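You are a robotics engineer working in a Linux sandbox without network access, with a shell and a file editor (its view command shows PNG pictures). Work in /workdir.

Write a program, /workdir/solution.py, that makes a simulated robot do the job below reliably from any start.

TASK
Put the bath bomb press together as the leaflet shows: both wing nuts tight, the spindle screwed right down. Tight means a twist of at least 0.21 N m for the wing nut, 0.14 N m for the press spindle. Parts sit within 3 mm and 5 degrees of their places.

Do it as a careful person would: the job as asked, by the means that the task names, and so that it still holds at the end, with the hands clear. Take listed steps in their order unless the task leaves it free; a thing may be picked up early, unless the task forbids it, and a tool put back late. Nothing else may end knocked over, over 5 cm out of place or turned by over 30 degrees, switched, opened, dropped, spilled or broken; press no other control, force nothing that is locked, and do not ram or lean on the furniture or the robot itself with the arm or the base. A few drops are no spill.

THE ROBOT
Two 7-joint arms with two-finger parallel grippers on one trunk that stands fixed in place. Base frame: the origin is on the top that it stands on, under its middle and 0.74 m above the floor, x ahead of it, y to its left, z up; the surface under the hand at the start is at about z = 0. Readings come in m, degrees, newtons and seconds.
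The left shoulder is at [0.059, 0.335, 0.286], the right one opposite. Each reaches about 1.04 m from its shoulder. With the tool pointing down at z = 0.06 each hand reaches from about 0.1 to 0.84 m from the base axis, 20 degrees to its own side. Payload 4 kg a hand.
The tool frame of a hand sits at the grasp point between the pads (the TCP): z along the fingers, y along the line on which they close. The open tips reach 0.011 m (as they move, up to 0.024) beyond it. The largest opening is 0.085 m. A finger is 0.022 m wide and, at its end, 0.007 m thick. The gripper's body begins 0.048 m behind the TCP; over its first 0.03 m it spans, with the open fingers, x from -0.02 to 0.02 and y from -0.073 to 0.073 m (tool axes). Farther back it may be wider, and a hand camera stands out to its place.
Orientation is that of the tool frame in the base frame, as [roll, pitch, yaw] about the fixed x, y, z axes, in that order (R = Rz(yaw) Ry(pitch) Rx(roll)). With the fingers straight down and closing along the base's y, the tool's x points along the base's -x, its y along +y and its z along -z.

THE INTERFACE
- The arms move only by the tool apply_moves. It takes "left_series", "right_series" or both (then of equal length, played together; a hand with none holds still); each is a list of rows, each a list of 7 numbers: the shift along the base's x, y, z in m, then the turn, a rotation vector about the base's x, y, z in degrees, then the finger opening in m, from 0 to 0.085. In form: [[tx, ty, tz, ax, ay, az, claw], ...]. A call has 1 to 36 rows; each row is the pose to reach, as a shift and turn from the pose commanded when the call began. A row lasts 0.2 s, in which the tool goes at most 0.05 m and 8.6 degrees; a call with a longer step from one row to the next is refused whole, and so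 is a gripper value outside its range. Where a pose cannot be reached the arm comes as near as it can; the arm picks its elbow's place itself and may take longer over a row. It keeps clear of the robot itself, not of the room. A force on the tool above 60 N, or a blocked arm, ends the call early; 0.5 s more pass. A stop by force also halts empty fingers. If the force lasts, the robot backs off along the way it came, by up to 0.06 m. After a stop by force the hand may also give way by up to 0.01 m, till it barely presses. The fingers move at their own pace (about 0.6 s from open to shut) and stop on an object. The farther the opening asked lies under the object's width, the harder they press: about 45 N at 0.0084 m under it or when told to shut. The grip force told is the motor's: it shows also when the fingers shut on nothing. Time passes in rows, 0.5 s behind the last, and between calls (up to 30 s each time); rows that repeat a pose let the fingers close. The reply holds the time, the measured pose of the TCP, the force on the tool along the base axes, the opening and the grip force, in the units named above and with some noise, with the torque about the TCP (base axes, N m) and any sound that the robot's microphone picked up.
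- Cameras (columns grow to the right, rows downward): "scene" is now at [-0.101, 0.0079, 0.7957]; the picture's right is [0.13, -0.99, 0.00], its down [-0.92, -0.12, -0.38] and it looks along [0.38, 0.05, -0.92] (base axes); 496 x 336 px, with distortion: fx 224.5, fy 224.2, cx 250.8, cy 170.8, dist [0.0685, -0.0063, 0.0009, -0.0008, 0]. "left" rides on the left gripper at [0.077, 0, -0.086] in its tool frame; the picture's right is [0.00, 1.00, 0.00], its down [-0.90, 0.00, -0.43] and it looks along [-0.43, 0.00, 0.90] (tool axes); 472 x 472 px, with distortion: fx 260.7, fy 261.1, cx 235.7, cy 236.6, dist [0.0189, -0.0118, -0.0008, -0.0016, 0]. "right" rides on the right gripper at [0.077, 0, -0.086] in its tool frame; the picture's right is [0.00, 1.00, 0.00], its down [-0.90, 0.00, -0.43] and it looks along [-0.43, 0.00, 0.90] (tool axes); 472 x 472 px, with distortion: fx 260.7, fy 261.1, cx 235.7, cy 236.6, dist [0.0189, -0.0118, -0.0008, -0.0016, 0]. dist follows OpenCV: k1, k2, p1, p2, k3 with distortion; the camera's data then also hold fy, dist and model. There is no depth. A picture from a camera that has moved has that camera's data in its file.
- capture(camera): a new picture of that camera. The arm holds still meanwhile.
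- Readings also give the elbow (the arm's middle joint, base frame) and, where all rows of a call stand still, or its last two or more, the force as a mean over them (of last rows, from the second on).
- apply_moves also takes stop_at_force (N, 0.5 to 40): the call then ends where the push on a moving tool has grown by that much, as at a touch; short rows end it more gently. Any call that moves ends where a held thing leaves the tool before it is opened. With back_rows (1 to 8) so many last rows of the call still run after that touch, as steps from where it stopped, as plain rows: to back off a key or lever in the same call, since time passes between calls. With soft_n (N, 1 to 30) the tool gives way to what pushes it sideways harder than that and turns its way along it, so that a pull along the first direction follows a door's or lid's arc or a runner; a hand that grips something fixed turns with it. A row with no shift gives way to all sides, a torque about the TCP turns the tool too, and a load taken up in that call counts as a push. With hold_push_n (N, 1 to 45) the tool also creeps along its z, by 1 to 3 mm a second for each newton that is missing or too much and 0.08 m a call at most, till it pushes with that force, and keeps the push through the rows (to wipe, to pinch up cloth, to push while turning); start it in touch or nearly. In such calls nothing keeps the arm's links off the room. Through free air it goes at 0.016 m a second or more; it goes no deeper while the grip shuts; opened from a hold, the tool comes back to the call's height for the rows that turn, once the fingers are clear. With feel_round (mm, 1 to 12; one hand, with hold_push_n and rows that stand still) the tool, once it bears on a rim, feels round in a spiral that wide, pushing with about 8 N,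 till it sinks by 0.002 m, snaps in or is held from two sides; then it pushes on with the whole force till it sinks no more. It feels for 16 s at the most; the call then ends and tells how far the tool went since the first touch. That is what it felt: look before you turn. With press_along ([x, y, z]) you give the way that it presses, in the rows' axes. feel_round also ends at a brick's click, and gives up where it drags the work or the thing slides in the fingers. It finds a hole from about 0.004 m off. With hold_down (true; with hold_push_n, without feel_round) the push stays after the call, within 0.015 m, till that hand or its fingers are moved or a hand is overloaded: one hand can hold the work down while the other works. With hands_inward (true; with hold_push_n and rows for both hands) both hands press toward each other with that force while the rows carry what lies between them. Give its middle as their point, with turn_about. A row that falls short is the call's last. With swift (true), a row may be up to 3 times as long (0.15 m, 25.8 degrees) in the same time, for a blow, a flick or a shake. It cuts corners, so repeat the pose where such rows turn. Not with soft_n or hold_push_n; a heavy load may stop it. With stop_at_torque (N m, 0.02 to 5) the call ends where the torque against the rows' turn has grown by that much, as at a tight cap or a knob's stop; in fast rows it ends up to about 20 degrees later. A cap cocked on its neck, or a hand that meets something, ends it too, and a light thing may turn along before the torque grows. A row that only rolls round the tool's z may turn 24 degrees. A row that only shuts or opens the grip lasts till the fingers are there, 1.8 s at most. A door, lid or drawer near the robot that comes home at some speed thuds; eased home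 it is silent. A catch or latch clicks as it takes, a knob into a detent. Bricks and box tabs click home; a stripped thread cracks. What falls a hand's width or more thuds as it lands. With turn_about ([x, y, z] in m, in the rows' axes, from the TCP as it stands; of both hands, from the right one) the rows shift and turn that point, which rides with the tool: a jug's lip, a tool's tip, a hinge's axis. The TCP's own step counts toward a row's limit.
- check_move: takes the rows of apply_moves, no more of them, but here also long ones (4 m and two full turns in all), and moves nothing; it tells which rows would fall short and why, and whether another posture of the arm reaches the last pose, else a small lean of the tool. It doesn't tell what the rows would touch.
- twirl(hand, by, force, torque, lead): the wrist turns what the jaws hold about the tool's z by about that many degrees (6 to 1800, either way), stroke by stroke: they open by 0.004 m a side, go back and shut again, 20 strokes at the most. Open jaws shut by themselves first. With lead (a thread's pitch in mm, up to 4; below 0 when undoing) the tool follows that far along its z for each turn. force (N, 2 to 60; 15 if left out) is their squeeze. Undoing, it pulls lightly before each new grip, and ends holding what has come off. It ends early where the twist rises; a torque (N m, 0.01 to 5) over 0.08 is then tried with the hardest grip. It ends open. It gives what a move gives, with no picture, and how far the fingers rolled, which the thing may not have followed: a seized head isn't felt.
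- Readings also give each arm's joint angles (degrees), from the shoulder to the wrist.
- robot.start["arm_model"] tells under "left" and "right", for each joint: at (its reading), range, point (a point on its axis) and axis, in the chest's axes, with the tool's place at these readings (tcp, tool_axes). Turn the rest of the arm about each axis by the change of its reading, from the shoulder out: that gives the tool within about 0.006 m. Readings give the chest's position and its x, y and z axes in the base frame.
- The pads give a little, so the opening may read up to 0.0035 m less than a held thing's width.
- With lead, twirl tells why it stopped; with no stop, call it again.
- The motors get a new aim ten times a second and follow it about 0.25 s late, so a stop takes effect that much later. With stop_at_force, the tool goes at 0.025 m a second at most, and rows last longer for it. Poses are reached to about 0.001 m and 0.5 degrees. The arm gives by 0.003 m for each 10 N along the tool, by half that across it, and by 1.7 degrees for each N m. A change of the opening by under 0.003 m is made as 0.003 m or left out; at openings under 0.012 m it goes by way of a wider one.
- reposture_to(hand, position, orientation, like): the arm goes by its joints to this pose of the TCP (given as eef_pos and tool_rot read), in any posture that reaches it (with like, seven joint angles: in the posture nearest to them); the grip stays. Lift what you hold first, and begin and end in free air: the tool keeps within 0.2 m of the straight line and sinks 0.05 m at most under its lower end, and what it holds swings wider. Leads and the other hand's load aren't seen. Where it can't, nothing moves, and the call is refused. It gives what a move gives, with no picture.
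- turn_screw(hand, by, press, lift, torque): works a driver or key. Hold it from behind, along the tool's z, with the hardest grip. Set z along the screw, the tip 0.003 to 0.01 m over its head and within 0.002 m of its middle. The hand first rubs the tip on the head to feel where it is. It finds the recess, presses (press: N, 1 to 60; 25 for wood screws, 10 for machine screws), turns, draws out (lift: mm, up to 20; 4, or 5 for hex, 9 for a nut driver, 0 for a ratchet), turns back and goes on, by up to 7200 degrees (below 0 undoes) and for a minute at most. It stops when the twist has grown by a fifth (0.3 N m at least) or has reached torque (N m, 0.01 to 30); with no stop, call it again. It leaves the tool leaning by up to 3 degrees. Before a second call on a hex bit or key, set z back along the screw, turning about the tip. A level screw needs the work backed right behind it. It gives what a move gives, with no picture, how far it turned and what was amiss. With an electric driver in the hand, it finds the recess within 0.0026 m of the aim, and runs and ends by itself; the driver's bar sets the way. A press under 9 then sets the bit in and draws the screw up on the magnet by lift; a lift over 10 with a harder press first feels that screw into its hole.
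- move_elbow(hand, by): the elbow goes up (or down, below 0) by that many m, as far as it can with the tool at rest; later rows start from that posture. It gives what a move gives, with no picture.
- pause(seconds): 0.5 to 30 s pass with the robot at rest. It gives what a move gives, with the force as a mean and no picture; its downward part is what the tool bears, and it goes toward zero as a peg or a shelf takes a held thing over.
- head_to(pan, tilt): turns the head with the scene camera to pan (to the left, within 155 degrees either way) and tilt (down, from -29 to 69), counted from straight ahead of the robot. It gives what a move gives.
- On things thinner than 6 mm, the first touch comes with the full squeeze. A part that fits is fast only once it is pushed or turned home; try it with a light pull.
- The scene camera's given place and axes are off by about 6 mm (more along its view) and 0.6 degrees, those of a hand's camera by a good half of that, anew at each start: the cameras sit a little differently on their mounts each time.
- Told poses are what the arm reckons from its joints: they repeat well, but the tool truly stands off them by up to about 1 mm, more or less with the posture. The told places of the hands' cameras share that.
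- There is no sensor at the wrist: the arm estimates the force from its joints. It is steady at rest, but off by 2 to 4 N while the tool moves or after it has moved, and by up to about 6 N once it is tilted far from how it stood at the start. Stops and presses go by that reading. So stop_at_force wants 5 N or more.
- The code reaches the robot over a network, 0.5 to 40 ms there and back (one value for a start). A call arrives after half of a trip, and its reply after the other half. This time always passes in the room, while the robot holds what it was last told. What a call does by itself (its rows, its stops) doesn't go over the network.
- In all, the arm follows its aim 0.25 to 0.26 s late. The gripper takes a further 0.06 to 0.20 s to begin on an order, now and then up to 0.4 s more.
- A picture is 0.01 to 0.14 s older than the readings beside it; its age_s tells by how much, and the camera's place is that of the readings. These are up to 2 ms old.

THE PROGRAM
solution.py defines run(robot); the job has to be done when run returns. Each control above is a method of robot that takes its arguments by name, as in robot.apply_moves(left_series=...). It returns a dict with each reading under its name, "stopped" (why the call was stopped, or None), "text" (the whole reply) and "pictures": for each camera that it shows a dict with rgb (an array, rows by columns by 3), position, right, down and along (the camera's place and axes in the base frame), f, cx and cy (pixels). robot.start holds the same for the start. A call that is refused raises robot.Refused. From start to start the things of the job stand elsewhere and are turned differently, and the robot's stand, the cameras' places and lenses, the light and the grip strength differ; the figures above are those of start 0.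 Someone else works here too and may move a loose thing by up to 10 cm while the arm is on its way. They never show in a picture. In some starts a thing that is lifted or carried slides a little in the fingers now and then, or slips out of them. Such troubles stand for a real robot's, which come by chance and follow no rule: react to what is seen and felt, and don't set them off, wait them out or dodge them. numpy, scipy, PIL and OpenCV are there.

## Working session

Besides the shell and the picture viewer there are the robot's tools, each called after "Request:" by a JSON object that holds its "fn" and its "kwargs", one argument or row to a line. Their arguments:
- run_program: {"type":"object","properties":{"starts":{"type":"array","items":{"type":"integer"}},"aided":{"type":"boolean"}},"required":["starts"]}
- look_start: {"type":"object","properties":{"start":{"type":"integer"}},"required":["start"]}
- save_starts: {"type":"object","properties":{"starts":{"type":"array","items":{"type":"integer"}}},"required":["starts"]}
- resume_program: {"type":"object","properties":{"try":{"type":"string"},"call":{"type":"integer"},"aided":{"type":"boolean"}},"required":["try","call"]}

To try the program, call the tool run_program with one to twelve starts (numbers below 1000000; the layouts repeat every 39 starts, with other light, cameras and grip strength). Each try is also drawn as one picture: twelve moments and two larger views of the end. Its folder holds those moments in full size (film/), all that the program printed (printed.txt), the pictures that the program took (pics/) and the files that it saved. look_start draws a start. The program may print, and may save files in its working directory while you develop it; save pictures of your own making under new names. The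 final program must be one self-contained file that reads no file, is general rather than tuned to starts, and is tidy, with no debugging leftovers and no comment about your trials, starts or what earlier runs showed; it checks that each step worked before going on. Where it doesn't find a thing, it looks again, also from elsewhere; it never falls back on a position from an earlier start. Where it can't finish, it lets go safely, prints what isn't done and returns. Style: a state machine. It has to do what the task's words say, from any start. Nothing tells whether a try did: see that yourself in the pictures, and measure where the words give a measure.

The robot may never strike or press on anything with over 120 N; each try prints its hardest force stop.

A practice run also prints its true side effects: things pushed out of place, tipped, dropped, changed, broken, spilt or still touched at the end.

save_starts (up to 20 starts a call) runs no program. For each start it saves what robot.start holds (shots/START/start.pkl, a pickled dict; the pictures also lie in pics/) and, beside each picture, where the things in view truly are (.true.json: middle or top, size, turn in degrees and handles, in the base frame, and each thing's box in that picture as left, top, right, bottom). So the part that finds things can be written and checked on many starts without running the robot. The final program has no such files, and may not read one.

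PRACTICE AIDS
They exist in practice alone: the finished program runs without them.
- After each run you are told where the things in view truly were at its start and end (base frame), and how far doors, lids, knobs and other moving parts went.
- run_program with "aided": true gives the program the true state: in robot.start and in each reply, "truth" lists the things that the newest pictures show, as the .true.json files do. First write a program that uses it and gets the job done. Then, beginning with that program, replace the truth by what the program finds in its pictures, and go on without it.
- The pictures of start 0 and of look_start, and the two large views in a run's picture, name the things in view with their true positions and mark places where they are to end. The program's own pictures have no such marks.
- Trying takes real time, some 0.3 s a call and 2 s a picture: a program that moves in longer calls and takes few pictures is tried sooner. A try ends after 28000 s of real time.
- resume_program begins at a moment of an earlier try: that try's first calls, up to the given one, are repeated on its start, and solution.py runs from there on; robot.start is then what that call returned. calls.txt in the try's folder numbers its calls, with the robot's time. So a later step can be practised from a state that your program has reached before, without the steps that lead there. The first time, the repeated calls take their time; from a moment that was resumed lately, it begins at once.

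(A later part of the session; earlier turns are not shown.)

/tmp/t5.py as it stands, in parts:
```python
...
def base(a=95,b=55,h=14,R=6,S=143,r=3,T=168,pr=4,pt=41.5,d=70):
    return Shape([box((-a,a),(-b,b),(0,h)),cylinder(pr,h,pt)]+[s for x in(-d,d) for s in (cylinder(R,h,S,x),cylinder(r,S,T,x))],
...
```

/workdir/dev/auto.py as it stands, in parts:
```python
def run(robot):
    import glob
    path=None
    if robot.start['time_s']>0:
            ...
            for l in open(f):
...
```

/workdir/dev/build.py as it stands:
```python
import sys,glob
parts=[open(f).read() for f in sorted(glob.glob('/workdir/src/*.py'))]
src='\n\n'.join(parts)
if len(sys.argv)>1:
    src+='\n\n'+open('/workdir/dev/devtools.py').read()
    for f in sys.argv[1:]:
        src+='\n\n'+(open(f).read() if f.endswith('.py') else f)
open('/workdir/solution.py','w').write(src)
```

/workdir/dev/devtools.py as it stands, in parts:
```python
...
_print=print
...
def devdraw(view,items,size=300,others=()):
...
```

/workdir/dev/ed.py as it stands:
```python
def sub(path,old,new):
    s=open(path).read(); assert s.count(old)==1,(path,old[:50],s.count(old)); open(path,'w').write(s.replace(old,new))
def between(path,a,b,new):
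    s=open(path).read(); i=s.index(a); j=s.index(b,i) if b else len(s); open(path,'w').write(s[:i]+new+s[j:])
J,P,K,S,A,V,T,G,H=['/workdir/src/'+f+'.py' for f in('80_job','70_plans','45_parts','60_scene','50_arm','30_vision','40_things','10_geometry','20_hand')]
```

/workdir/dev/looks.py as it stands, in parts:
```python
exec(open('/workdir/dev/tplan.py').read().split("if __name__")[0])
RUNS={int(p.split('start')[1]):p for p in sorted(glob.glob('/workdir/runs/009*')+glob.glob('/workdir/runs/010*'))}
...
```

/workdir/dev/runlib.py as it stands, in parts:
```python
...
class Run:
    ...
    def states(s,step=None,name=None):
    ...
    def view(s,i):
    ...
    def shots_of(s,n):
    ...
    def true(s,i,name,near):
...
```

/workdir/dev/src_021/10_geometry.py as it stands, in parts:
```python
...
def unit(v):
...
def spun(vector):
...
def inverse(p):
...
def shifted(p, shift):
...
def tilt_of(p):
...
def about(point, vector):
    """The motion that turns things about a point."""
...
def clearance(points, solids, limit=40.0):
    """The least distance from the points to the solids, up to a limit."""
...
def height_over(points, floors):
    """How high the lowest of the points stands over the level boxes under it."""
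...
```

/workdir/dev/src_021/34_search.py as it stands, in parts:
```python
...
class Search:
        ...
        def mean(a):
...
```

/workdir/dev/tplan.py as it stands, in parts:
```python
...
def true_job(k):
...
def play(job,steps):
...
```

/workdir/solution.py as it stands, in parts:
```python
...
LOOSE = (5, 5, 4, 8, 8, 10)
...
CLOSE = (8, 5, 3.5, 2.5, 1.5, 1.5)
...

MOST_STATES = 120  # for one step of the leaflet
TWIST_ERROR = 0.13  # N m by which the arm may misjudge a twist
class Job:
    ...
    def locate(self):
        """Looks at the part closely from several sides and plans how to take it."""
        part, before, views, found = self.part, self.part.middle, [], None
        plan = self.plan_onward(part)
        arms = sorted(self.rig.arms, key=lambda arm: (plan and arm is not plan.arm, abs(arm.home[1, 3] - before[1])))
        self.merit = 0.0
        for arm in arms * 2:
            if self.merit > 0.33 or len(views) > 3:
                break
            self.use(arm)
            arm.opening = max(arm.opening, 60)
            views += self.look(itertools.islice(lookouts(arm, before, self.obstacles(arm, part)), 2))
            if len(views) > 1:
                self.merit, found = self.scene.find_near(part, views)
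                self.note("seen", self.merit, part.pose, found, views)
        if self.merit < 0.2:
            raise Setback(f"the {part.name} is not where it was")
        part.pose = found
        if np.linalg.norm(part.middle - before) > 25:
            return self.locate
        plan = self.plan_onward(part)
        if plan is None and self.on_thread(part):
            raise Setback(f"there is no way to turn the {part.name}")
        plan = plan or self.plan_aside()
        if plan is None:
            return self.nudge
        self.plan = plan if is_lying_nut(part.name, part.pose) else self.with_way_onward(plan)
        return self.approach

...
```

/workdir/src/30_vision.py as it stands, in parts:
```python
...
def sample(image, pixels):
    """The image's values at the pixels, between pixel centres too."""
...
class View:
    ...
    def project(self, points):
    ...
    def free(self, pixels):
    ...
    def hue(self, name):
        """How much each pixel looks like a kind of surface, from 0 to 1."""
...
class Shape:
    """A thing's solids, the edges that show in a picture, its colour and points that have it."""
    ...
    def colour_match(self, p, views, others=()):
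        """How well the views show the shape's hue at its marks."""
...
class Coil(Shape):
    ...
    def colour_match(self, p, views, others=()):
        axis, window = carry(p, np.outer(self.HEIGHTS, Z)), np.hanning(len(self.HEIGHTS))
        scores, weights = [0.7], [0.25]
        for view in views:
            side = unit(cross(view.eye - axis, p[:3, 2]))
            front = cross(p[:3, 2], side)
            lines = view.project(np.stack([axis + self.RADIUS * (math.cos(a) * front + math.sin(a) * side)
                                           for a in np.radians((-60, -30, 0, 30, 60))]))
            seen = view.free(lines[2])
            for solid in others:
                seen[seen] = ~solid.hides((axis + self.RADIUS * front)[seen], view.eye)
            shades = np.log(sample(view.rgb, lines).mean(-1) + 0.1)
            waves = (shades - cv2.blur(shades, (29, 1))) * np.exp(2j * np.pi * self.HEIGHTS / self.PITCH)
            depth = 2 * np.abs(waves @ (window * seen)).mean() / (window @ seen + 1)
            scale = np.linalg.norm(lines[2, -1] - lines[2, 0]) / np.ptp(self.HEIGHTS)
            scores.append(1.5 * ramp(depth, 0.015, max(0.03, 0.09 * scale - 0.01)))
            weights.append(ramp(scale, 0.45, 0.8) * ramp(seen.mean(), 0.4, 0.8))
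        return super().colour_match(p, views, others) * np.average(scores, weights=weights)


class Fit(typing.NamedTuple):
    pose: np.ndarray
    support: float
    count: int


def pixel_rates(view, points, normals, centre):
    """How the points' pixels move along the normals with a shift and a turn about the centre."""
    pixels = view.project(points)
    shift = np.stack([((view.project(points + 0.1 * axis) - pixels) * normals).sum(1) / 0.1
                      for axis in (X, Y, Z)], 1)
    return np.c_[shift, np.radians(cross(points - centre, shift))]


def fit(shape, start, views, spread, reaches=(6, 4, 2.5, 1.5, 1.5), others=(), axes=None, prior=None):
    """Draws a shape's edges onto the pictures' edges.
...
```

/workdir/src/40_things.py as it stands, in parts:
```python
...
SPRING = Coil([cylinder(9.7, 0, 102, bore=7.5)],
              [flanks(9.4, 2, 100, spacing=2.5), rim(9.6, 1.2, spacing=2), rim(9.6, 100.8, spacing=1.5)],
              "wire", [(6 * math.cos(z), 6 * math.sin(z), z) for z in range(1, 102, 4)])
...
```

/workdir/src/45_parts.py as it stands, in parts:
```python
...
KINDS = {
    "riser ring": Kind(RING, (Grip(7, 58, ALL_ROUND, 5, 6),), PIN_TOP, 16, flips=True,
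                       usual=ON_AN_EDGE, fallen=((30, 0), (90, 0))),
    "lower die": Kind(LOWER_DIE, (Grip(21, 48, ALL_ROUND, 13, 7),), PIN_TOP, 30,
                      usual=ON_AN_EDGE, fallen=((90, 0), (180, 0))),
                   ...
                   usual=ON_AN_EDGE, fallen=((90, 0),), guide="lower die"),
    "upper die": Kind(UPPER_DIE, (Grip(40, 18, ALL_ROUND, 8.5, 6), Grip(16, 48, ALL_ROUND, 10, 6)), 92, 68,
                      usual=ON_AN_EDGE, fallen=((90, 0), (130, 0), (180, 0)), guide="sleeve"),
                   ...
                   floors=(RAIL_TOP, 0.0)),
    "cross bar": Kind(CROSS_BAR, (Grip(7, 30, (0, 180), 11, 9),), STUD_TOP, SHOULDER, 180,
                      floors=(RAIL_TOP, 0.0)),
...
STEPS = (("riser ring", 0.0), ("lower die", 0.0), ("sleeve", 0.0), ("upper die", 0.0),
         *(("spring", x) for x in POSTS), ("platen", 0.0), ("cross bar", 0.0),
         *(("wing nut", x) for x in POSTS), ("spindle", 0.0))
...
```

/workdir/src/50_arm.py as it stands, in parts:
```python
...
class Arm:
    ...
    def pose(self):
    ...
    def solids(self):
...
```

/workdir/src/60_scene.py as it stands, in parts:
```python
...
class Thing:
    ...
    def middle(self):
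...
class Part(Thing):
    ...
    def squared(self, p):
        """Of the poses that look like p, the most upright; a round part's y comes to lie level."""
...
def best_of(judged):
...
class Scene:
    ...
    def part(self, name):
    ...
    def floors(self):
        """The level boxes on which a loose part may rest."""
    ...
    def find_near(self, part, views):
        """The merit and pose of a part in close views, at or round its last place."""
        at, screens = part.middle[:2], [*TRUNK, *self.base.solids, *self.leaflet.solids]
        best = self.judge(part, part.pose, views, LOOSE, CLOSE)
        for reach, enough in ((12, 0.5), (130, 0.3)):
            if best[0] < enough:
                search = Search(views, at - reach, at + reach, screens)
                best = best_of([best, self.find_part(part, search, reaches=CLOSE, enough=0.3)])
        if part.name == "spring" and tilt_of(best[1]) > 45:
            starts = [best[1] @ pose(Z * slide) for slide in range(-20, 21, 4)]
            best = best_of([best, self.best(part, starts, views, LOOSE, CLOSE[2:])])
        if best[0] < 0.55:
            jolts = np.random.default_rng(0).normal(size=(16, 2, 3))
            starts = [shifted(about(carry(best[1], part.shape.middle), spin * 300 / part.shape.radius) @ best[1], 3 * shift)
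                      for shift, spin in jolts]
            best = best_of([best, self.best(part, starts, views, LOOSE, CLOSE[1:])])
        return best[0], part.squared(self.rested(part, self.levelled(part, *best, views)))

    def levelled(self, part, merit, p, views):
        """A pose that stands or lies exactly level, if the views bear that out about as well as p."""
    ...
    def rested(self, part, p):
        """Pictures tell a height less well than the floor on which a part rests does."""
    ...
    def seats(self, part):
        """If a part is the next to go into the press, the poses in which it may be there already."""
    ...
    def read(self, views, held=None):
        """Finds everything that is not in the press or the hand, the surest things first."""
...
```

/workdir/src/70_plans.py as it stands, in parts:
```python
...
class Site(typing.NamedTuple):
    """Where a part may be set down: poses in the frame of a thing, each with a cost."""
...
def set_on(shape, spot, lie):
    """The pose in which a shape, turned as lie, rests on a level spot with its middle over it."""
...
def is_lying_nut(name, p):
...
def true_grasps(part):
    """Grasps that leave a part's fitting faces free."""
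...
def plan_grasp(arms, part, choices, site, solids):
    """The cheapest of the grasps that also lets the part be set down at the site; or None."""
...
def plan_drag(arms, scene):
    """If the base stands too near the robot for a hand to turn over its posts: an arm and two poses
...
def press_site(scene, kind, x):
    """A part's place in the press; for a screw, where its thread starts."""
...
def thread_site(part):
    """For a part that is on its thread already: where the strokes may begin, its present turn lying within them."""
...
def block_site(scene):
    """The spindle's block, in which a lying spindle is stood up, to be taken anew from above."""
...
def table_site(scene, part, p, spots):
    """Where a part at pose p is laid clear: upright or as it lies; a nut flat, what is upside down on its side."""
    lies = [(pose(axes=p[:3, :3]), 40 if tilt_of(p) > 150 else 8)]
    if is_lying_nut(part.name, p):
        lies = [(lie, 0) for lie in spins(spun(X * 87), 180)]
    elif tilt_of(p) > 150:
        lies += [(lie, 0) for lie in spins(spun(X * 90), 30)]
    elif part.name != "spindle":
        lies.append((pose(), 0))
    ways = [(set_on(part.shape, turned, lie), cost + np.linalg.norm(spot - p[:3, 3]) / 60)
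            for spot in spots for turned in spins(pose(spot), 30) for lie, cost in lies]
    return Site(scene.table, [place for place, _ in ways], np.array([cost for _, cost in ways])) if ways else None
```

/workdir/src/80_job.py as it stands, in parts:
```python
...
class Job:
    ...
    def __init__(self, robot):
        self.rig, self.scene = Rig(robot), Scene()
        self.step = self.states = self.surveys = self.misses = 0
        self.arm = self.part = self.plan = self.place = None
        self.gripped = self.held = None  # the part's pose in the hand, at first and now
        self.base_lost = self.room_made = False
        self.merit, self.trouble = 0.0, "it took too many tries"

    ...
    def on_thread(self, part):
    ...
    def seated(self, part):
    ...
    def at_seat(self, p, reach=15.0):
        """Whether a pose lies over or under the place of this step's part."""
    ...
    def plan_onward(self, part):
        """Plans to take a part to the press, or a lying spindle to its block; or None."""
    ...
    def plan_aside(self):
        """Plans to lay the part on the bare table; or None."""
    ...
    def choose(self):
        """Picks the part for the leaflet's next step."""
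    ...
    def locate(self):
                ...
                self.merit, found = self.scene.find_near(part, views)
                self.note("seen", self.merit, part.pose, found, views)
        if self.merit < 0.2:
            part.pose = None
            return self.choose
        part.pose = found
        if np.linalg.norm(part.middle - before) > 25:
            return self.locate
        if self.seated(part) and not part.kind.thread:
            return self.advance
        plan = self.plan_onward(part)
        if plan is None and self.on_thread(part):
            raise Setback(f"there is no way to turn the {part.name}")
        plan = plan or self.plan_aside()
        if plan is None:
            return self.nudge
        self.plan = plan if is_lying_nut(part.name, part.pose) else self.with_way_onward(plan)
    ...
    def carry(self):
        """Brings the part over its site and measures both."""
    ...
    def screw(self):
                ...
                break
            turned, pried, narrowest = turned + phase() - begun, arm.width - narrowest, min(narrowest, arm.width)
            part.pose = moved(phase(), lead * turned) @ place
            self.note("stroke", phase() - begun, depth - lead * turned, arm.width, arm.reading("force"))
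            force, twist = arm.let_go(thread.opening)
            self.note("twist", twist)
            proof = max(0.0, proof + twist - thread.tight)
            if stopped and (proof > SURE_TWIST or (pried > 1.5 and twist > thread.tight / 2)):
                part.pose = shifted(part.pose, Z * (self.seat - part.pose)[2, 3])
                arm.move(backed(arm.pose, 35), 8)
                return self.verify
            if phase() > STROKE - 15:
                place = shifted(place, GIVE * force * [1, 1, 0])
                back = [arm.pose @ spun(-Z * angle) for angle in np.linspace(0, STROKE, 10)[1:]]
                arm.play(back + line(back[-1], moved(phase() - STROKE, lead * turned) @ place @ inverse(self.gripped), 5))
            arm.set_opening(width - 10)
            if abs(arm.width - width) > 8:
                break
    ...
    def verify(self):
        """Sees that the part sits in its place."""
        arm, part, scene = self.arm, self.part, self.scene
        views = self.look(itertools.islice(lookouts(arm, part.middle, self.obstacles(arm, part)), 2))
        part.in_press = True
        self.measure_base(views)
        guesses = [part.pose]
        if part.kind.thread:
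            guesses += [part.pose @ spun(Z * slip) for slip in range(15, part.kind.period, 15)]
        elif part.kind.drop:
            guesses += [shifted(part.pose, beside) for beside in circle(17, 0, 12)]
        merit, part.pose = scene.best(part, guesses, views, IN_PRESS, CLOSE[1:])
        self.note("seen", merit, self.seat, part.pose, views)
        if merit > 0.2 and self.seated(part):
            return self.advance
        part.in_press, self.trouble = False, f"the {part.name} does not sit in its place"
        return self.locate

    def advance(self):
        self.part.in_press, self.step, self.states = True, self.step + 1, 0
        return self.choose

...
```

View /tmp/m.jpg

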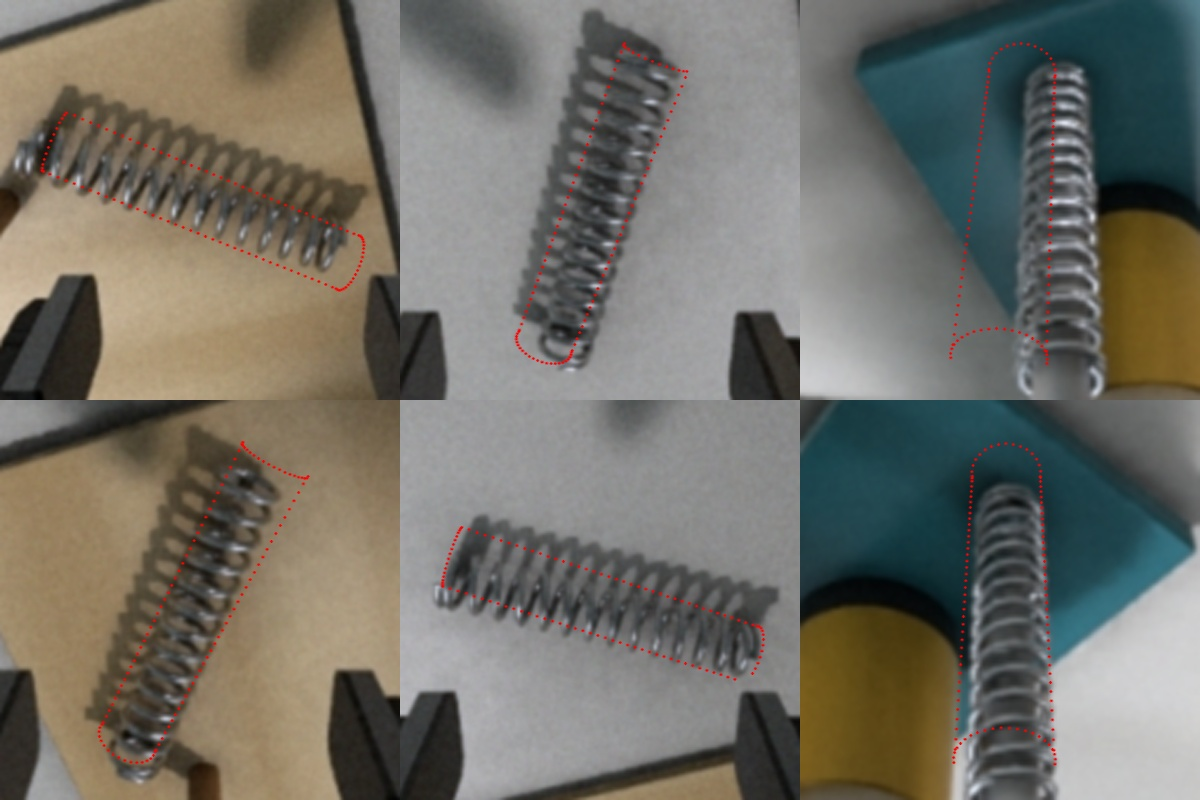

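```bash
cd /workdir && cat > /tmp/a.py <<'E'
exec(open('/workdir/dev/runlib.py').read())
class Helix(Shape):
    def outline(s,p,view,others=()):
        pts,tg=Shape.outline(s,p,view,others); loc=carry(inverse(p),pts)*[1,1,0]; eye=carry(inverse(p),view.eye)*[1,1,0]
        k=unit(loc)@unit(eye)>s.back; return pts[k],tg[k]
def helix(hand=1,P=7.14,R=8.6,w=1.1,back=-.2):
    z=np.arange(8,94,P/9.3); a=hand*2*np.pi*(z-51)/P; c=np.c_[R*np.cos(a),R*np.sin(a),z]; t=unit(np.gradient(c,axis=0))
    h=Helix([],[np.c_[c,t,np.full(len(z),sd*w)] for sd in(-1,1)],'wire'); h.back=back; return h
r=Run('024_start19'); ims=[]
for n,st,nm,p in r.states(name='locate'):
    if n not in(353,374,405): continue
    job=r.job(p); ids=r.shots_of(n)[:2]; part=job.part; views=[r.view(i) for i in ids]; t=r.true(ids[-1],part.name,part.middle)
    m,q=job.scene.find_near(part,views); q=shifted(q,1000*np.array(t['centre'])-carry(q,part.shape.middle))
    best=None
    for hand in(1,-1):
        h=helix(hand); F=[fit(h,about(carry(q,Z*51),Z*dy)@q@spun(Z*s),views,(2,2,1,2,2,2),(2.5,2,1.5,1.5)) for s in range(0,360,45) for dy in(-6,-3,0,3,6)]
        f=max(F,key=lambda f:f.support); _print(n,hand,round(f.support,2),np.median([g.support for g in F]).round(2),carry(f.pose,Z*51)-1000*np.array(t['centre']),round(tilt_of(f.pose),1),t['yaw'])
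        if best is None or f.support>best[1].support: best=(h,f)
    ims.append(np.vstack([devdraw(v,[(best[0],best[1].pose)],size=500) for v in views]))
cv2.imwrite('/tmp/m.jpg',np.hstack(ims))
E
time python3 /tmp/a.py
```

```text
353 1 0.47 0.37 [ 0.12 -0.17 -0.28] 91.2 -20.0
353 -1 0.46 0.36 [ 0.09 -0.45 -0.37] 90.7 -20.0
374 1 0.46 0.37 [ 1.13  0.07 -0.06] 89.4 -14.0
374 -1 0.44 0.35 [ 0.48 -0.15 -0.88] 90.8 -14.0
405 1 0.46 0.36 [-0.16  0.46 -0.09] 90.8 -14.0
405 -1 0.44 0.34 [-0.05  0.3  -1.45] 91.5 -14.0
real	0m6.561s
user	0m6.598s
sys	0m0.148s
```

View /tmp/m.jpg

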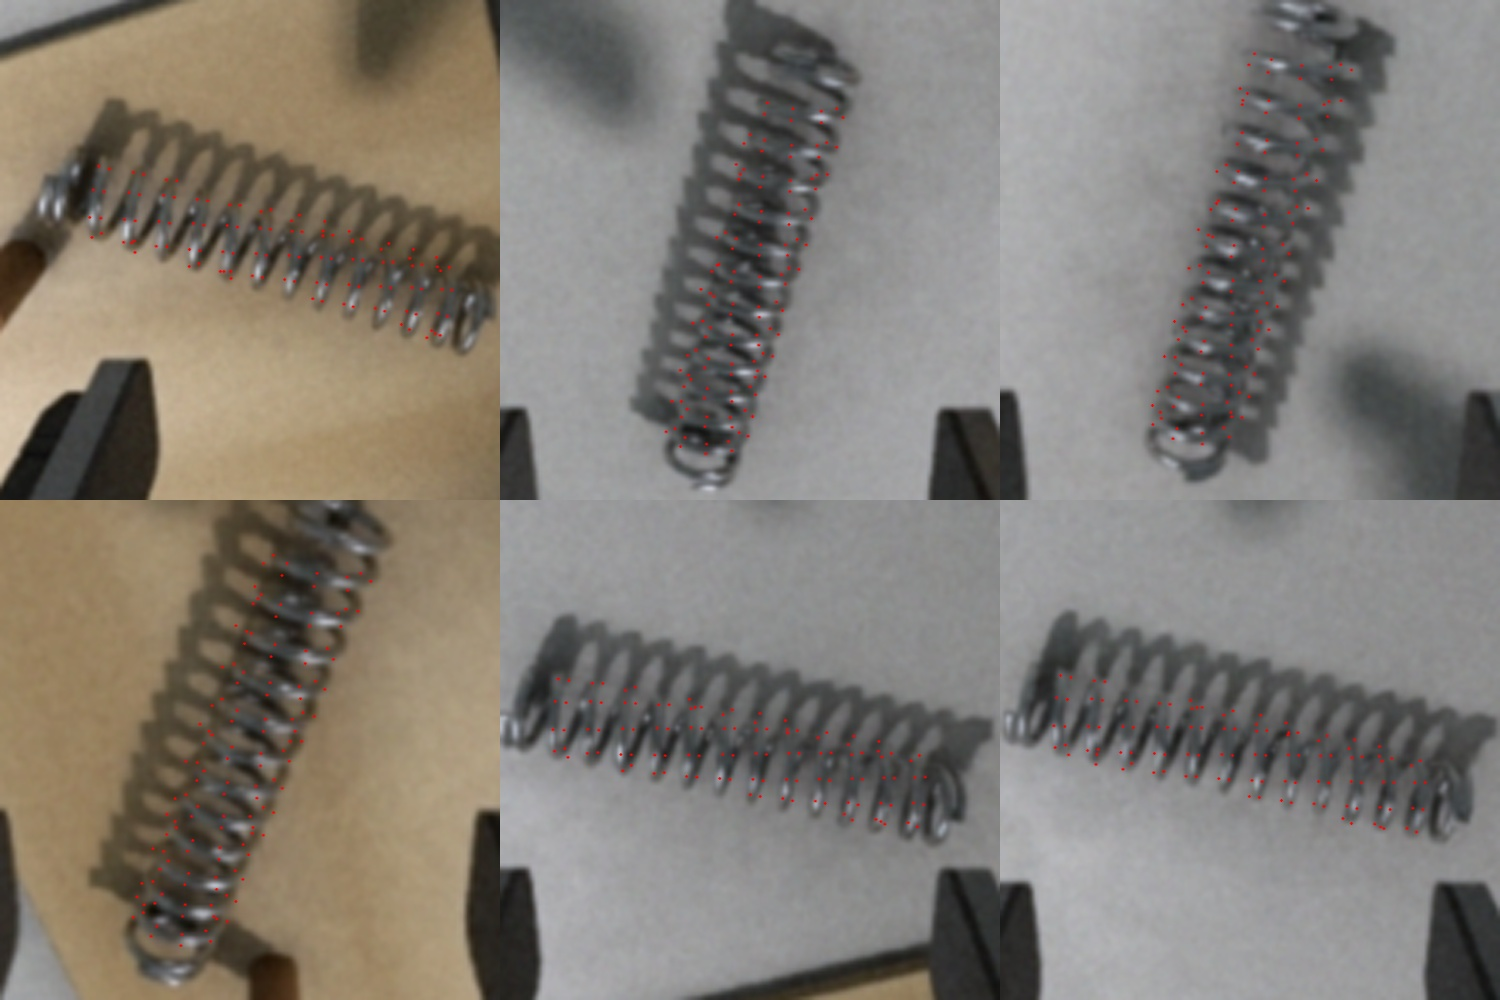

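```bash
cd /workdir && cat > /tmp/a.py <<'E'
exec(open('/workdir/dev/runlib.py').read())
r=Run('024_start19'); ims=[]
ids=[]
for n,st,nm,p in r.states(step=5):
    if nm in('locate','carry') and n in(353,374,367,398): ids+=r.shots_of(n)[:2]
for i in ids:
    v=r.view(i); t=r.true(i,'spring',r.S[i]['tool'][:3,3]*[1,1,0]); c=v.project(1000*np.array(t['centre'])); x0,y0=np.clip(c-130,0,212).astype(int)
    g=v.rgb.mean(-1); top=cv2.morphologyEx(g,cv2.MORPH_TOPHAT,cv2.getStructuringElement(cv2.MORPH_ELLIPSE,(5,5)))
    a=np.clip(v.rgb[...,::-1]*175,0,255).astype(np.uint8); b=cv2.cvtColor((255*v.hue('wire')).astype(np.uint8),cv2.COLOR_GRAY2BGR); d=cv2.cvtColor(np.clip(1500*top,0,255).astype(np.uint8),cv2.COLOR_GRAY2BGR)
    ims.append(np.vstack([k[y0:y0+260,x0:x0+260] for k in(a,b,d)]))
cv2.imwrite('/tmp/m.jpg',np.hstack(ims))
E
python3 /tmp/a.py
```

```text
(no output)
```

View /tmp/m.jpg

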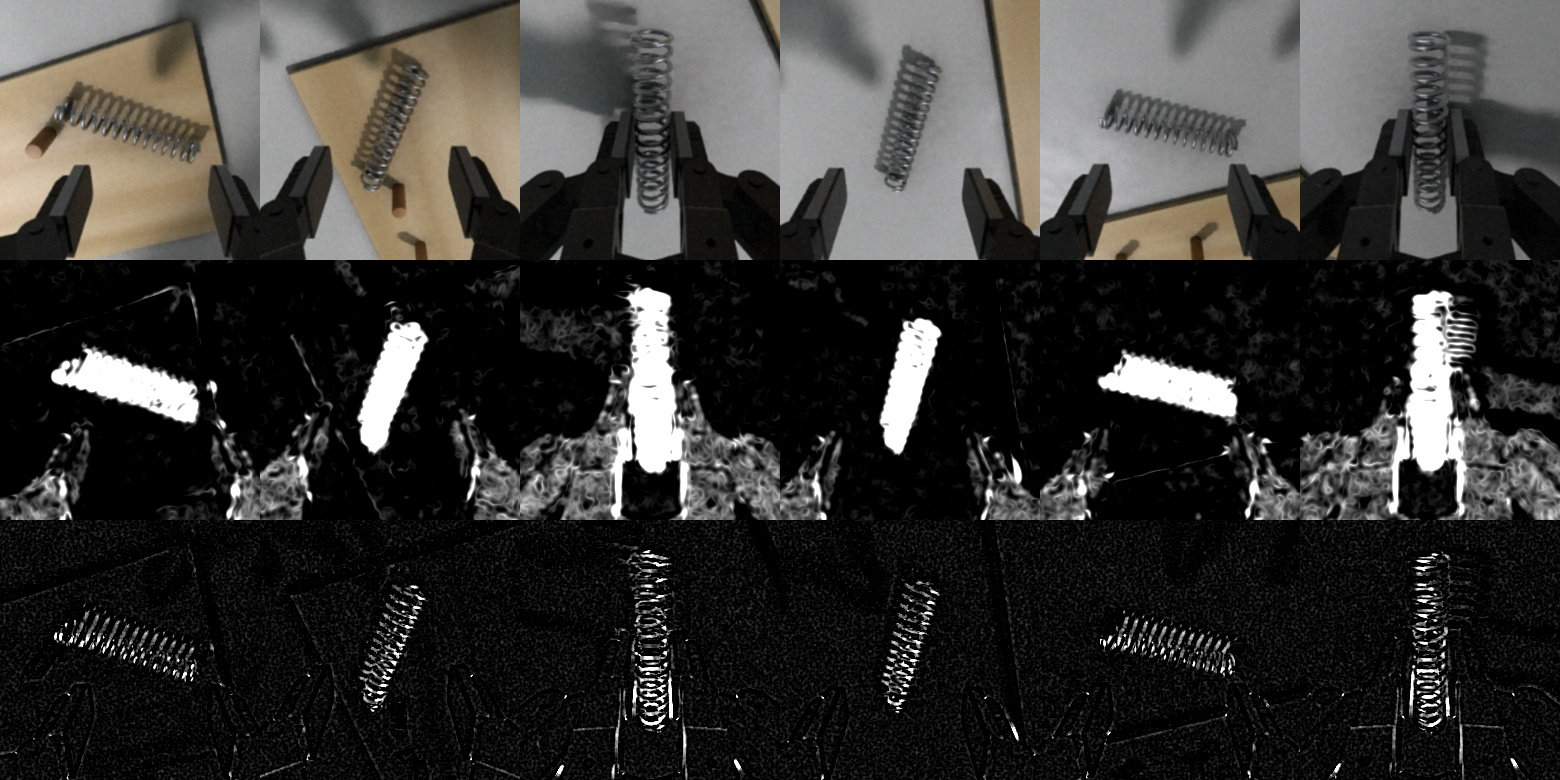

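```bash
cd /workdir && cat > /tmp/e.py <<'E'
exec(open('/workdir/dev/ed.py').read())
sub(S,'''        if part.name == "spring" and tilt_of(best[1]) > 45:
            starts = [best[1] @ pose(Z * slide) for slide in range(-20, 21, 4)]
            best = best_of([best, self.best(part, starts, views, LOOSE, CLOSE[2:])])
''','')
sub(S,'''        return best[0], part.squared(self.rested(part, self.levelled(part, *best, views)))
''','''        found = part.squared(self.rested(part, self.levelled(part, *best, views)))
        if part.shape is SPRING and tilt_of(found) > 60:
            found = SPRING.overlaid(found, views)
        return best[0], found
''')
sub(V,'''        return super().colour_match(p, views, others) * np.average(scores, weights=weights)
''','''        return super().colour_match(p, views, others) * np.average(scores, weights=weights)

    def overlaid(self, p, views):
        """A lying spring has no clean outline: the pose near p, its y level, that best covers the wire in the views."""
        def spread(sides, heights, weight):
            return [(0, y, z, weight / len(sides) / len(heights)) for y in sides for z in heights]

        along = range(3, 100, 8)
        probes = np.array(spread((-8, -4, 0, 4, 8), along, 3) + spread((-15, -12, 12, 15), along, -1.5)
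                          + spread((-4, 4), (1, 4, 98, 101), 1) + spread((-4, 4), (-8, -4, 106, 110), -1))
        poses = [about(carry(p, self.middle), Z * yaw) @ p @ pose((0, side, slide))
                 for yaw in range(-14, 15, 2) for side in range(-6, 7) for slide in range(-20, 21, 2)]
        points = np.array([carry(q, probes[:, :3]) for q in poses])
        cover = sum(np.where(view.free(pixels), sample(view.hue(self.hue), pixels), 0.5)
                    for view in views for pixels in [view.project(points)])
        return poses[np.argmax(cover @ probes[:, 3])]
''')
E
python3 /tmp/e.py; cat > /tmp/a.py <<'E'
exec(open('/workdir/dev/runlib.py').read())
r=Run('024_start19'); ims=[]
for n,st,nm,p in r.states(name='locate'):
    if n not in(353,374,405): continue
    job=r.job(p); ids=r.shots_of(n)[:2]; part=job.part; views=[r.view(i) for i in ids]; t=r.true(ids[-1],part.name,part.middle)
    t0=time.time(); m,q=job.scene.find_near(part,views); e=carry(q,part.shape.middle)-1000*np.array(t['centre'])
    _print(n,round(m,2),(e@q[:3,:3]).round(1),round(time.time()-t0,1))
    ims.append(np.vstack([devdraw(v,[(part.shape,q)],size=300) for v in views]))
cv2.imwrite('/tmp/m.jpg',np.hstack(ims))
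E
python3 /tmp/a.py
```

```text
353 0.47 [ 0.6 -1.  -0.3] 2.7
374 0.31 [-0.7  0.7  0.9] 1.4
405 0.48 [-0.6  1.3 -1.4] 1.4
```

```bash
cd /workdir && cat dev/tplan.py
```

```text
# offline: plan every step of every layout from the true poses
exec(open('/workdir/dev/load.py').read())
class Fake:
    Refused=Exception
    def __init__(s,k): s.start=pickle.load(open(f'/workdir/shots/{k}/start.pkl','rb'))
SIGN=int(os.environ.get('SIGN',1))
def true_job(k):
    job=Job(Fake(k)); sc=job.scene; th=[]
    for f in glob.glob(f'/workdir/shots/{k}/pics/*.true.json'):
        for t in json.load(open(f))['things']:
            if not any(t['name']==u['name'] and np.allclose(t['centre'],u['centre'],atol=.003) for u in th): th.append(t)
    for a in job.rig.arms: a.mount=MOUNT0
    for x in [sc.base,sc.leaflet,sc.bar_board,sc.die_board,*sc.parts]:
        T=find(th,NAMES[x.name])
        if not T: continue
        t=T[0]; th.remove(t); R=turn(Z*t['yaw'])@turn(X*t['tilt']*SIGN)
        p=pose(1000*np.array(t['centre'])-R@x.shape.middle,R)
        if x.name=='wing nut' and t['tilt']>60:
            best=None
            for roll in (0,8,-8,15,-15,19,-19):
                q=p@spun(Z*roll); g=height_over(carry(q,x.shape.skin),sc.floors())
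                if best is None or (best[0]<-1.2 and g>best[0]): best=(g,q)
            p=shifted(best[1],-Z*best[0])
        else:
            low=carry(p,x.shape.skin)[:,2].min(); p[2,3]+=(8 if t['foot_top_z'][0]>.0015 and t['foot_top_z'][0]<.01 else max(0,round(1000*t['foot_top_z'][0])))-low
        x.pose=x.squared(p) if isinstance(x,Part) else p
    return job
def play(job,steps):
    o=''; job.room_made=True; d=plan_drag(job.rig.arms,job.scene)
    if d: sh=(d[2]-d[1])[:3,3]; o+=f' drag {d[0].side} {sh.round()}'; job.scene.base.pose=shifted(job.scene.base.pose,sh)
    for job.step in steps:
        try: job.choose()
        except Setback: o+=' ?'; job.part=next(p for p in job.scene.parts if p.name==STEPS[job.step][0] and not p.in_press)
        for rep in range(5 if job.part.pose is not None else 0):
            p=job.plan_onward(job.part) or job.plan_aside()
            if p and not is_lying_nut(job.part.name,job.part.pose): p=job.with_way_onward(p)
            if p is None:
                q=plan_push(job.rig.arms,job.part,job.scene.solids(job.part)); o+=f' {job.part.name[:4]}:'+('push' if q else 'NONE')
                if not q: break
                job.part.pose=shifted(job.part.pose,.85*(q[2]-q[1])[:3,3]); continue
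            i=next(berths(p.arm,p.held,p.grasps.width,p.site,job.scene.solids(job.part)))[1]; place=p.site.anchor.pose@p.site.places[i]
            if p.cost>12 or lean_of(p.tool)>20 or not p.site.in_press: o+=f' {job.part.name[:4]}:{p.arm.side[0]}{p.cost:.0f}/w{p.grasps.width:.0f}/{lean_of(p.tool):.0f}>{lean_of(place@inverse(p.held)):.0f}'+('' if p.site.in_press else p.site.anchor.name[:3])
            if p.site.in_press: break
            if is_lying_nut(job.part.name,job.part.pose):
                g=p.arm; t=job.rig.other(g); hold=wing_hold(g,p.held); sol=job.scene.solids(job.part); site=table_site(job.scene,job.part,pose(MEETING),job.spots(np.array(MEETING),[t]))
                if hold is None or site is None: o+=f' H(NONE {hold is None} {site is None})'
                else:
                    tool=meeting(g)@inverse(p.held@hold); hand=[s.at(tool) for s in finger_solids(HUB)+BODY_SOLIDS]
                    site=job.with_way_onward(Plan(0,t,Grasps(0,WING_THICKNESS,0,pose(),[hold]),hold,16,site)).site
                    if os.environ.get('V'): _print(g.side,g.chain.solve(tool)[0].round(),t.chain.solve(meeting(g))[0].round())
                    c,i=next(berths(t,inverse(hold),WING_THICKNESS,site,sol),(-1,0)); place=site.places[i]
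                    o+=f' H(sl{g.slack([tool],sol):.0f}/{t.slack([backed(meeting(g),50),meeting(g)],sol+hand):.0f} gap{hand_gap(tool,HUB,sol,99):.0f}/{hand_gap(meeting(g),16,hand):.0f} c{c:.0f} z{place[2,3]:.0f})'
            job.part.pose=job.part.come_to_rest(place)
        kind=job.part.kind; job.part.pose=job.seat; job.part.in_press=True
    return o
if __name__=='__main__':
  for k in map(int,sys.argv[1:]):
    job=true_job(k); t0=time.time(); _print(f'{k}:',play(job,range(len(STEPS))),f'{time.time()-t0:.0f}s',flush=True)
```

```bash
cd /workdir && cat > dev/tfall.py <<'E'
# offline: plan recovery of dropped parts. tfall.py N seed [part]
__name__='x'; exec(open('/workdir/dev/tplan.py').read())
WAYS={'riser ring':[(0,0)],'lower die':[(0,0),(90,0),(180,0)],'sleeve':[(0,0),(90,0)],'upper die':[(0,0),(90,0),(130,0)],'spring':[(90,0)],'platen':[(0,0)],'cross bar':[(0,0),(180,0),(90,0)],'wing nut':[(90,0),(0,0)],'spindle':[(76,0),(180,0)]}
N,seed=int(sys.argv[1]),int(sys.argv[2]); only=sys.argv[3:]
def dropped(k,step,way,rng):
    job=true_job(k); sc=job.scene
    if any(t.pose is None for t in (sc.base,sc.bar_board,sc.die_board,*sc.parts)): return None
    d=plan_drag(job.rig.arms,sc)
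    if d: sc.base.pose=shifted(sc.base.pose,(d[2]-d[1])[:3,3])
    job.room_made=True
    for job.step in range(step): job.choose(); job.part.pose=job.seat; job.part.in_press=True
    job.step=step; job.choose(); part=job.part; a=part.middle; part.pose=None
    for _ in range(200):
        at=a+rng.uniform(0,.7)*(sc.base.pose[:3,3]-a)+rng.normal(size=3)*50; lie=spun(Z*rng.uniform(0,360))@spun(X*way[0])@spun(Z*way[1])
        p=set_on(part.shape,pose((*at[:2],0)),lie); skin=carry(p,part.shape.skin)
        for z in (0,8,16):
            if clearance(skin+Z*(z+1.2),sc.solids())>.3 and height_over(carry(p,part.shape.middle)[None]*[1,1,0]+Z*z,sc.floors())<1:
                part.pose=part.squared(shifted(p,Z*z)); return job
for name,ways in WAYS.items():
  if only and name not in only: continue
  for way in ways:
    rng=np.random.default_rng(seed); ok=n=0; t0=time.time(); bad=[]; lifts=[]
    while n<N:
        k=int(rng.integers(39)); step=[s for s,_ in STEPS].index(name); job=dropped(k,step,way,rng)
        if job is None: continue
        n+=1; at=job.part.middle.round(); o=play(job,[step]); w=o.split()
        good='NONE' not in o and (len([x for x in w if ':' in x])<5)
        ok+=good; lifts.append(len([x for x in w if ':' in x]))
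        if not good: bad.append(f'[{k} {at.astype(int)} {o[:110]}]')
    _print(name,way,f'{ok}/{n}',lifts,f'{time.time()-t0:.0f}s',*bad[:2],flush=True)
E
(python3 dev/tfall.py 8 1 'riser ring' 'lower die' sleeve 'upper die' > /tmp/o1 2>&1 & python3 dev/tfall.py 8 1 spring platen 'cross bar' 'wing nut' spindle > /tmp/o2 2>&1; wait; cat /tmp/o1 /tmp/o2)
```

```text
Still running in the background as job /tmp/bash_jobs.1000/b5a627985ede (pid 9180).
```

```bash
cat /tmp/o1 /tmp/o2
```

```text
riser ring (0, 0) 8/8 [0, 0, 0, 0, 0, 0, 1, 0] 9s
lower die (0, 0) 8/8 [0, 0, 0, 0, 0, 1, 0, 0] 7s
lower die (90, 0) 0/8 [5, 5, 5, 5, 5, 5, 5, 5] 291s [18 [273 312  32]  lowe:r15/w48/0>0tab lowe:l10/w39/0>0tab lowe:l10/w39/0>0tab lowe:l10/w39/0>0tab lowe:l10/w39/0>0tab] [19 [212 221  24]  lowe:r12/w48/0>0tab lowe:r11/w48/0>0tab lowe:r11/w48/0>0tab lowe:r11/w48/0>0tab lowe:r11/w48/0>0tab]
lower die (180, 0) 2/8 [5, 5, 3, 5, 3, 5, 5, 5] 187s [18 [273 312  27]  lowe:l31/w48/30>60tab lowe:l10/w38/0>0tab lowe:l10/w38/0>0tab lowe:l10/w38/0>0tab lowe:l10/w38/0>0tab] [19 [212 221  19]  lowe:l26/w48/45>46tab lowe:r10/w48/0>0tab lowe:r10/w48/0>0tab lowe:r10/w48/0>0tab lowe:r10/w48/0>0tab]
sleeve (0, 0) 8/8 [0, 0, 0, 0, 0, 0, 0, 0] 3s
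spring (90, 0) 8/8 [0, 0, 0, 0, 0, 0, 0, 0] 5s
platen (0, 0) 7/8 [1, 0, 2, 0, 1, 1, 0, 1] 13s [18 [201 -22  12]  plat:NONE]
cross bar (0, 0) 8/8 [1, 1, 0, 0, 1, 0, 0, 0] 5s
cross bar (180, 0) 6/8 [5, 5, 2, 4, 4, 2, 2, 3] 21s [18 [237 -34  17]  cros:l49/w31/0>0tab cros:l27/w30/38>52tab cros:r12/w33/0>0tab cros:r12/w33/0>0tab cros:r12/w33/0>0tab] [19 [ 286 -224   17]  cros:r52/w32/0>0tab cros:r42/w30/0>0tab cros:r42/w30/0>0tab cros:r42/w30/0>0tab cros:r42/w30/0>0tab]
cross bar (90, 0) 0/8 [5, 5, 1, 5, 5, 5, 5, 5] 23s [18 [243  -9  23]  cros:l13/w19/0>0tab cros:r11/w19/0>0tab cros:r11/w19/0>0tab cros:r11/w19/0>0tab cros:r11/w19/0>0tab] [19 [ 233 -206   23]  cros:r21/w19/12>12tab cros:r11/w19/0>0tab cros:r11/w19/0>0tab cros:r11/w19/0>0tab cros:r11/w19/0>0tab]
wing nut (90, 0) 7/8 [1, 1, 1, 1, 1, 1, 1, 1] 10s [21 [477 -95   7]  wing:NONE]
wing nut (0, 0) 8/8 [0, 1, 0, 0, 1, 0, 0, 0] 5s
spindle (76, 0) 8/8 [1, 1, 2, 1, 1, 1, 2, 1] 7s
spindle (180, 0) 5/8 [5, 3, 5, 3, 2, 5, 3, 2] 138s [18 [270 -11  46]  spin:r53/w42/12>12tab spin:l49/w42/12>12tab spin:l49/w42/12>12tab spin:l49/w42/12>12tab spin:l49/w42/12>12tab] [11 [ 343 -138   46]  spin:r56/w28/12>12tab spin:r52/w28/12>12tab spin:r52/w28/12>12tab spin:r52/w28/12>12tab spin:r52/w28/12>12tab]
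```

```bash
cd /workdir && kill -- -$(cat /tmp/bash_jobs.1000/b5a627985ede/pid); cat > /tmp/e.py <<'E'
exec(open('/workdir/dev/ed.py').read())
sub(P,"lies = [(pose(axes=p[:3, :3]), 40 if tilt_of(p) > 150 else 8)]","lies = [(pose(axes=p[:3, :3]), 8 if tilt_of(p) < 35 or part.name == \"spindle\" and tilt_of(p) < 150 else 45)]")
E
python3 /tmp/e.py; sed -i "s/^N,seed=/WAYS={k:[w for w in v if w[0] or not os.environ.get('F')] for k,v in WAYS.items()}\nN,seed=/" dev/tfall.py; export F=1; (timeout 500 python3 dev/tfall.py 5 1 'lower die' > /tmp/o1 2>&1 & timeout 500 python3 dev/tfall.py 5 1 sleeve 'upper die' > /tmp/o2 2>&1; wait; cat /tmp/o1 /tmp/o2)
```

```text
lower die (90, 0) 2/5 [2, 5, 2, 5, 5] 123s [19 [212 221  24]  lowe:r49/w48/0>0tab lowe:r48/w48/0>0tab lowe:r48/w48/0>0tab lowe:r48/w48/0>0tab lowe:r48/w48/0>0tab] [23 [213 233  32]  lowe:r49/w61/0>0tab lowe:r48/w48/0>0tab lowe:r47/w48/0>0tab lowe:r47/w48/0>0tab lowe:r47/w48/0>0tab]
lower die (180, 0) 4/5 [3, 5, 3, 3, 3] 47s [19 [212 221  19]  lowe:l26/w48/45>46tab lowe:r47/w48/0>0tab lowe:r47/w48/0>0tab lowe:r47/w48/0>0tab lowe:r47/w48/0>0tab]
sleeve (90, 0) 5/5 [2, 1, 2, 1, 1] 36s
upper die (90, 0) 5/5 [2, 1, 1, 2, 1] 15s
upper die (130, 0) 0/5 [5, 5, 5, 5, 5] 103s [18 [321 294  30]  uppe:l51/w56/0>0tab uppe:l48/w56/0>0tab uppe:l47/w56/0>0tab uppe:l47/w56/0>0tab uppe:l47/w56/0>0tab] [19 [246 141  22]  uppe:r47/w56/0>0tab uppe:r47/w56/0>0tab uppe:r47/w56/0>0tab uppe:r47/w56/0>0tab uppe:r47/w56/0>0tab]
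```

```bash
cd /workdir && cat > /tmp/e.py <<'E'
exec(open('/workdir/dev/ed.py').read())
between(P,"def table_site(","",'''def table_site(scene, part, p, spots, righting=False):
    """Where a part at pose p is laid clear: as it lies, or righted. A nut is laid flat; what is upside down,
    on its side."""
    lies = [] if righting else [(pose(axes=p[:3, :3]), 8 if tilt_of(p) < 35 else 30)]
    if is_lying_nut(part.name, p):
        lies = [(lie, 0) for lie in spins(spun(X * 87), 180)]
    elif tilt_of(p) > 120:
        lies += [(lie, 0) for lie in spins(spun(X * 90), 30)]
    elif part.name != "spindle":
        lies.append((pose(), 0))
    ways = [(set_on(part.shape, turned, lie), cost + np.linalg.norm(spot - p[:3, 3]) / 60)
            for spot in spots for turned in spins(pose(spot), 30) for lie, cost in lies]
    return Site(scene.table, [place for place, _ in ways], np.array([cost for _, cost in ways])) if ways else None
''')
between(J,"    def plan_onward(self, part):","    def plan_aside(self):",'''    def plan_onward(self, part):
        """Plans to take a part to the press or, failing that, to right it if it lies; or None."""
        if is_lying_nut(part.name, part.pose):
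            return None
        arms, scene, solids, grasps = self.rig.arms, self.scene, self.scene.solids(self.part), list(true_grasps(part))
        if self.on_thread(part):
            return plan_grasp(arms, part, grasps, thread_site(part), solids)
        plan = plan_grasp(arms, part, grasps, press_site(scene, part.kind, STEPS[self.step][1]), solids)
        if plan or tilt_of(part.pose) < 20:
            return plan
        if part.name == "spindle" and tilt_of(part.pose) < 120 and scene.bar_board.pose is not None:
            return plan_grasp(arms, part, grasps, block_site(scene), solids)
        site = table_site(scene, part, part.pose, self.spots(part.middle, arms), righting=True)
        return site and plan_grasp(arms, part, grasps, site, solids)

''')
E
python3 /tmp/e.py; export F=1; (timeout 400 python3 dev/tfall.py 5 1 'lower die' sleeve > /tmp/o1 2>&1 & timeout 400 python3 dev/tfall.py 5 1 'upper die' spindle > /tmp/o2 2>&1; wait; cat /tmp/o1 /tmp/o2)
```

```text
lower die (90, 0) 5/5 [2, 2, 2, 2, 2] 11s
lower die (180, 0) 5/5 [2, 2, 2, 3, 2] 10s
sleeve (90, 0) 5/5 [2, 1, 2, 1, 1] 5s
upper die (90, 0) 5/5 [2, 1, 1, 2, 1] 7s
upper die (130, 0) 5/5 [2, 2, 2, 3, 2] 18s
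spindle (76, 0) 5/5 [1, 1, 2, 1, 1] 4s
spindle (180, 0) 5/5 [3, 3, 3, 3, 2] 48s
```

```bash
cd /workdir && grep -m3 "seen" runs/024_start1/dev.txt | cut -c1-120; cat > /tmp/e.py <<'E'
exec(open('/workdir/dev/ed.py').read())
sub(J,"if self.seated(part) and not part.kind.thread:","if self.seated(part) and (self.tightened or not part.kind.thread):")
sub(J,"self.base_lost = self.room_made = False","self.base_lost = self.room_made = self.tightened = False")
sub(J,"self.part.in_press, self.step, self.states = True, self.step + 1, 0","self.part.in_press, self.tightened = True, False\n        self.step, self.states = self.step + 1, 0")
sub(J,"                part.pose = shifted(part.pose, Z * (self.seat - part.pose)[2, 3])\n","                part.pose, self.tightened = shifted(part.pose, Z * (self.seat - part.pose)[2, 3]), True\n")
E
python3 /tmp/e.py; cat > /tmp/a.py <<'E'
exec(open('/workdir/dev/runlib.py').read())
for name in sys.argv[1:]:
    r=Run(name); st=list(r.states()); o=''
    for (n,step,nm,p),nx in zip(st,st[1:]):
        if nm!='verify' or step>9: continue
        nx=next((x for x in st if x[1]==step+1 and x[2]=='locate'),None)
        if not nx: continue
        job=r.job(nx[3]); views=[r.view(i) for i in r.shots_of(n)[:2]]; part=job.part
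        m,q=job.scene.best(part,job.scene.seats(part),views,LOOSE,CLOSE); part.pose=q; o+=f' {part.name[:5]}:{m:.2f}{"S"*int(job.seated(part))}'
    _print(name,o)
E
python3 /tmp/a.py 024_start{0,1,5,13}
```

```text
    seen 0.26 moved [66.33 26.79  4.68] turned [  -0.76    0.17 -159.72] | vs truth [-0.24 -0.3  -0.  ] tilt 0.0/0
    seen 0.35 moved [67.04 27.28  4.68] turned [  -0.77    0.23 -167.89] | vs truth [ 0.47  0.2  -0.  ] tilt 0.0/0
    seen 0.70 moved [ 0.11 -0.25  0.  ] turned [0.   0.   0.05] | vs truth [ 0.58 -0.06 -0.  ] tilt 0.0/0
024_start0  lower:0.02 sleev:0.00 upper:0.00S sprin:0.01 sprin:0.00S plate:0.16S cross:0.00 wing :0.00 wing :0.00 spind:0.00S
024_start1  lower:0.05 sleev:0.00 upper:0.00S sprin:0.00 sprin:0.00S plate:0.14 cross:0.00 wing :0.00 wing :0.00 spind:0.01S
024_start5  lower:0.01 sleev:0.00S upper:0.00S sprin:0.00S sprin:0.00S plate:0.14S cross:0.00 wing :0.00 wing :0.00 spind:0.01
024_start13  lower:0.01 sleev:0.00 upper:0.12 sprin:0.00 sprin:0.00 plate:0.16S cross:0.00S wing :0.00 wing :0.00 spind:0.02
```

```bash
cd /workdir && cat > /tmp/e.py <<'E'
exec(open('/workdir/dev/ed.py').read())
sub(J,"        if self.merit < 0.2:\n","        if self.merit < 0.2 or (self.merit < SURE_SEAT and self.at_seat(found)):\n")
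sub(J,"if merit > 0.2 and self.seated(part):","if merit > SURE_SEAT and self.seated(part):")
sub(J,"MOST_STATES = 120","SURE_SEAT = 0.26  # the merit with which a part counts as seen in the press\nMOST_STATES = 120")
E
python3 /tmp/e.py; python3 dev/build.py dev/auto.py; python3 -c "import ast;ast.parse(open('/workdir/solution.py').read())"; python3 -m pyflakes solution.py 2>/dev/null | head; timeout 300 python3 dev/tplan.py 7 10 16
```

```text
7:  plat:push plat:push plat:push plat:push plat:r16/w40/30>30 wing:r6/w9/0>3tab H(sl14/40 gap99/6 c-15 z8) wing:r10/w9/0>3tab H(sl14/40 gap93/6 c-15 z8) spin:r32/w21/0>0tab spin:r25/w48/45>45bar 10s
10:  drag right [ 28. -28.   0.] rise:r28/w54/12>12tab ? wing:l6/w9/0>3tab H(sl4/40 gap99/6 c-16 z0) spin:l36/w55/0>0tab spin:r22/w48/30>45bar 11s
16:  plat:push plat:push plat:push plat:push plat:r17/w40/30>30 spin:r37/w55/0>0tab spin:r25/w48/45>45bar 5s
```

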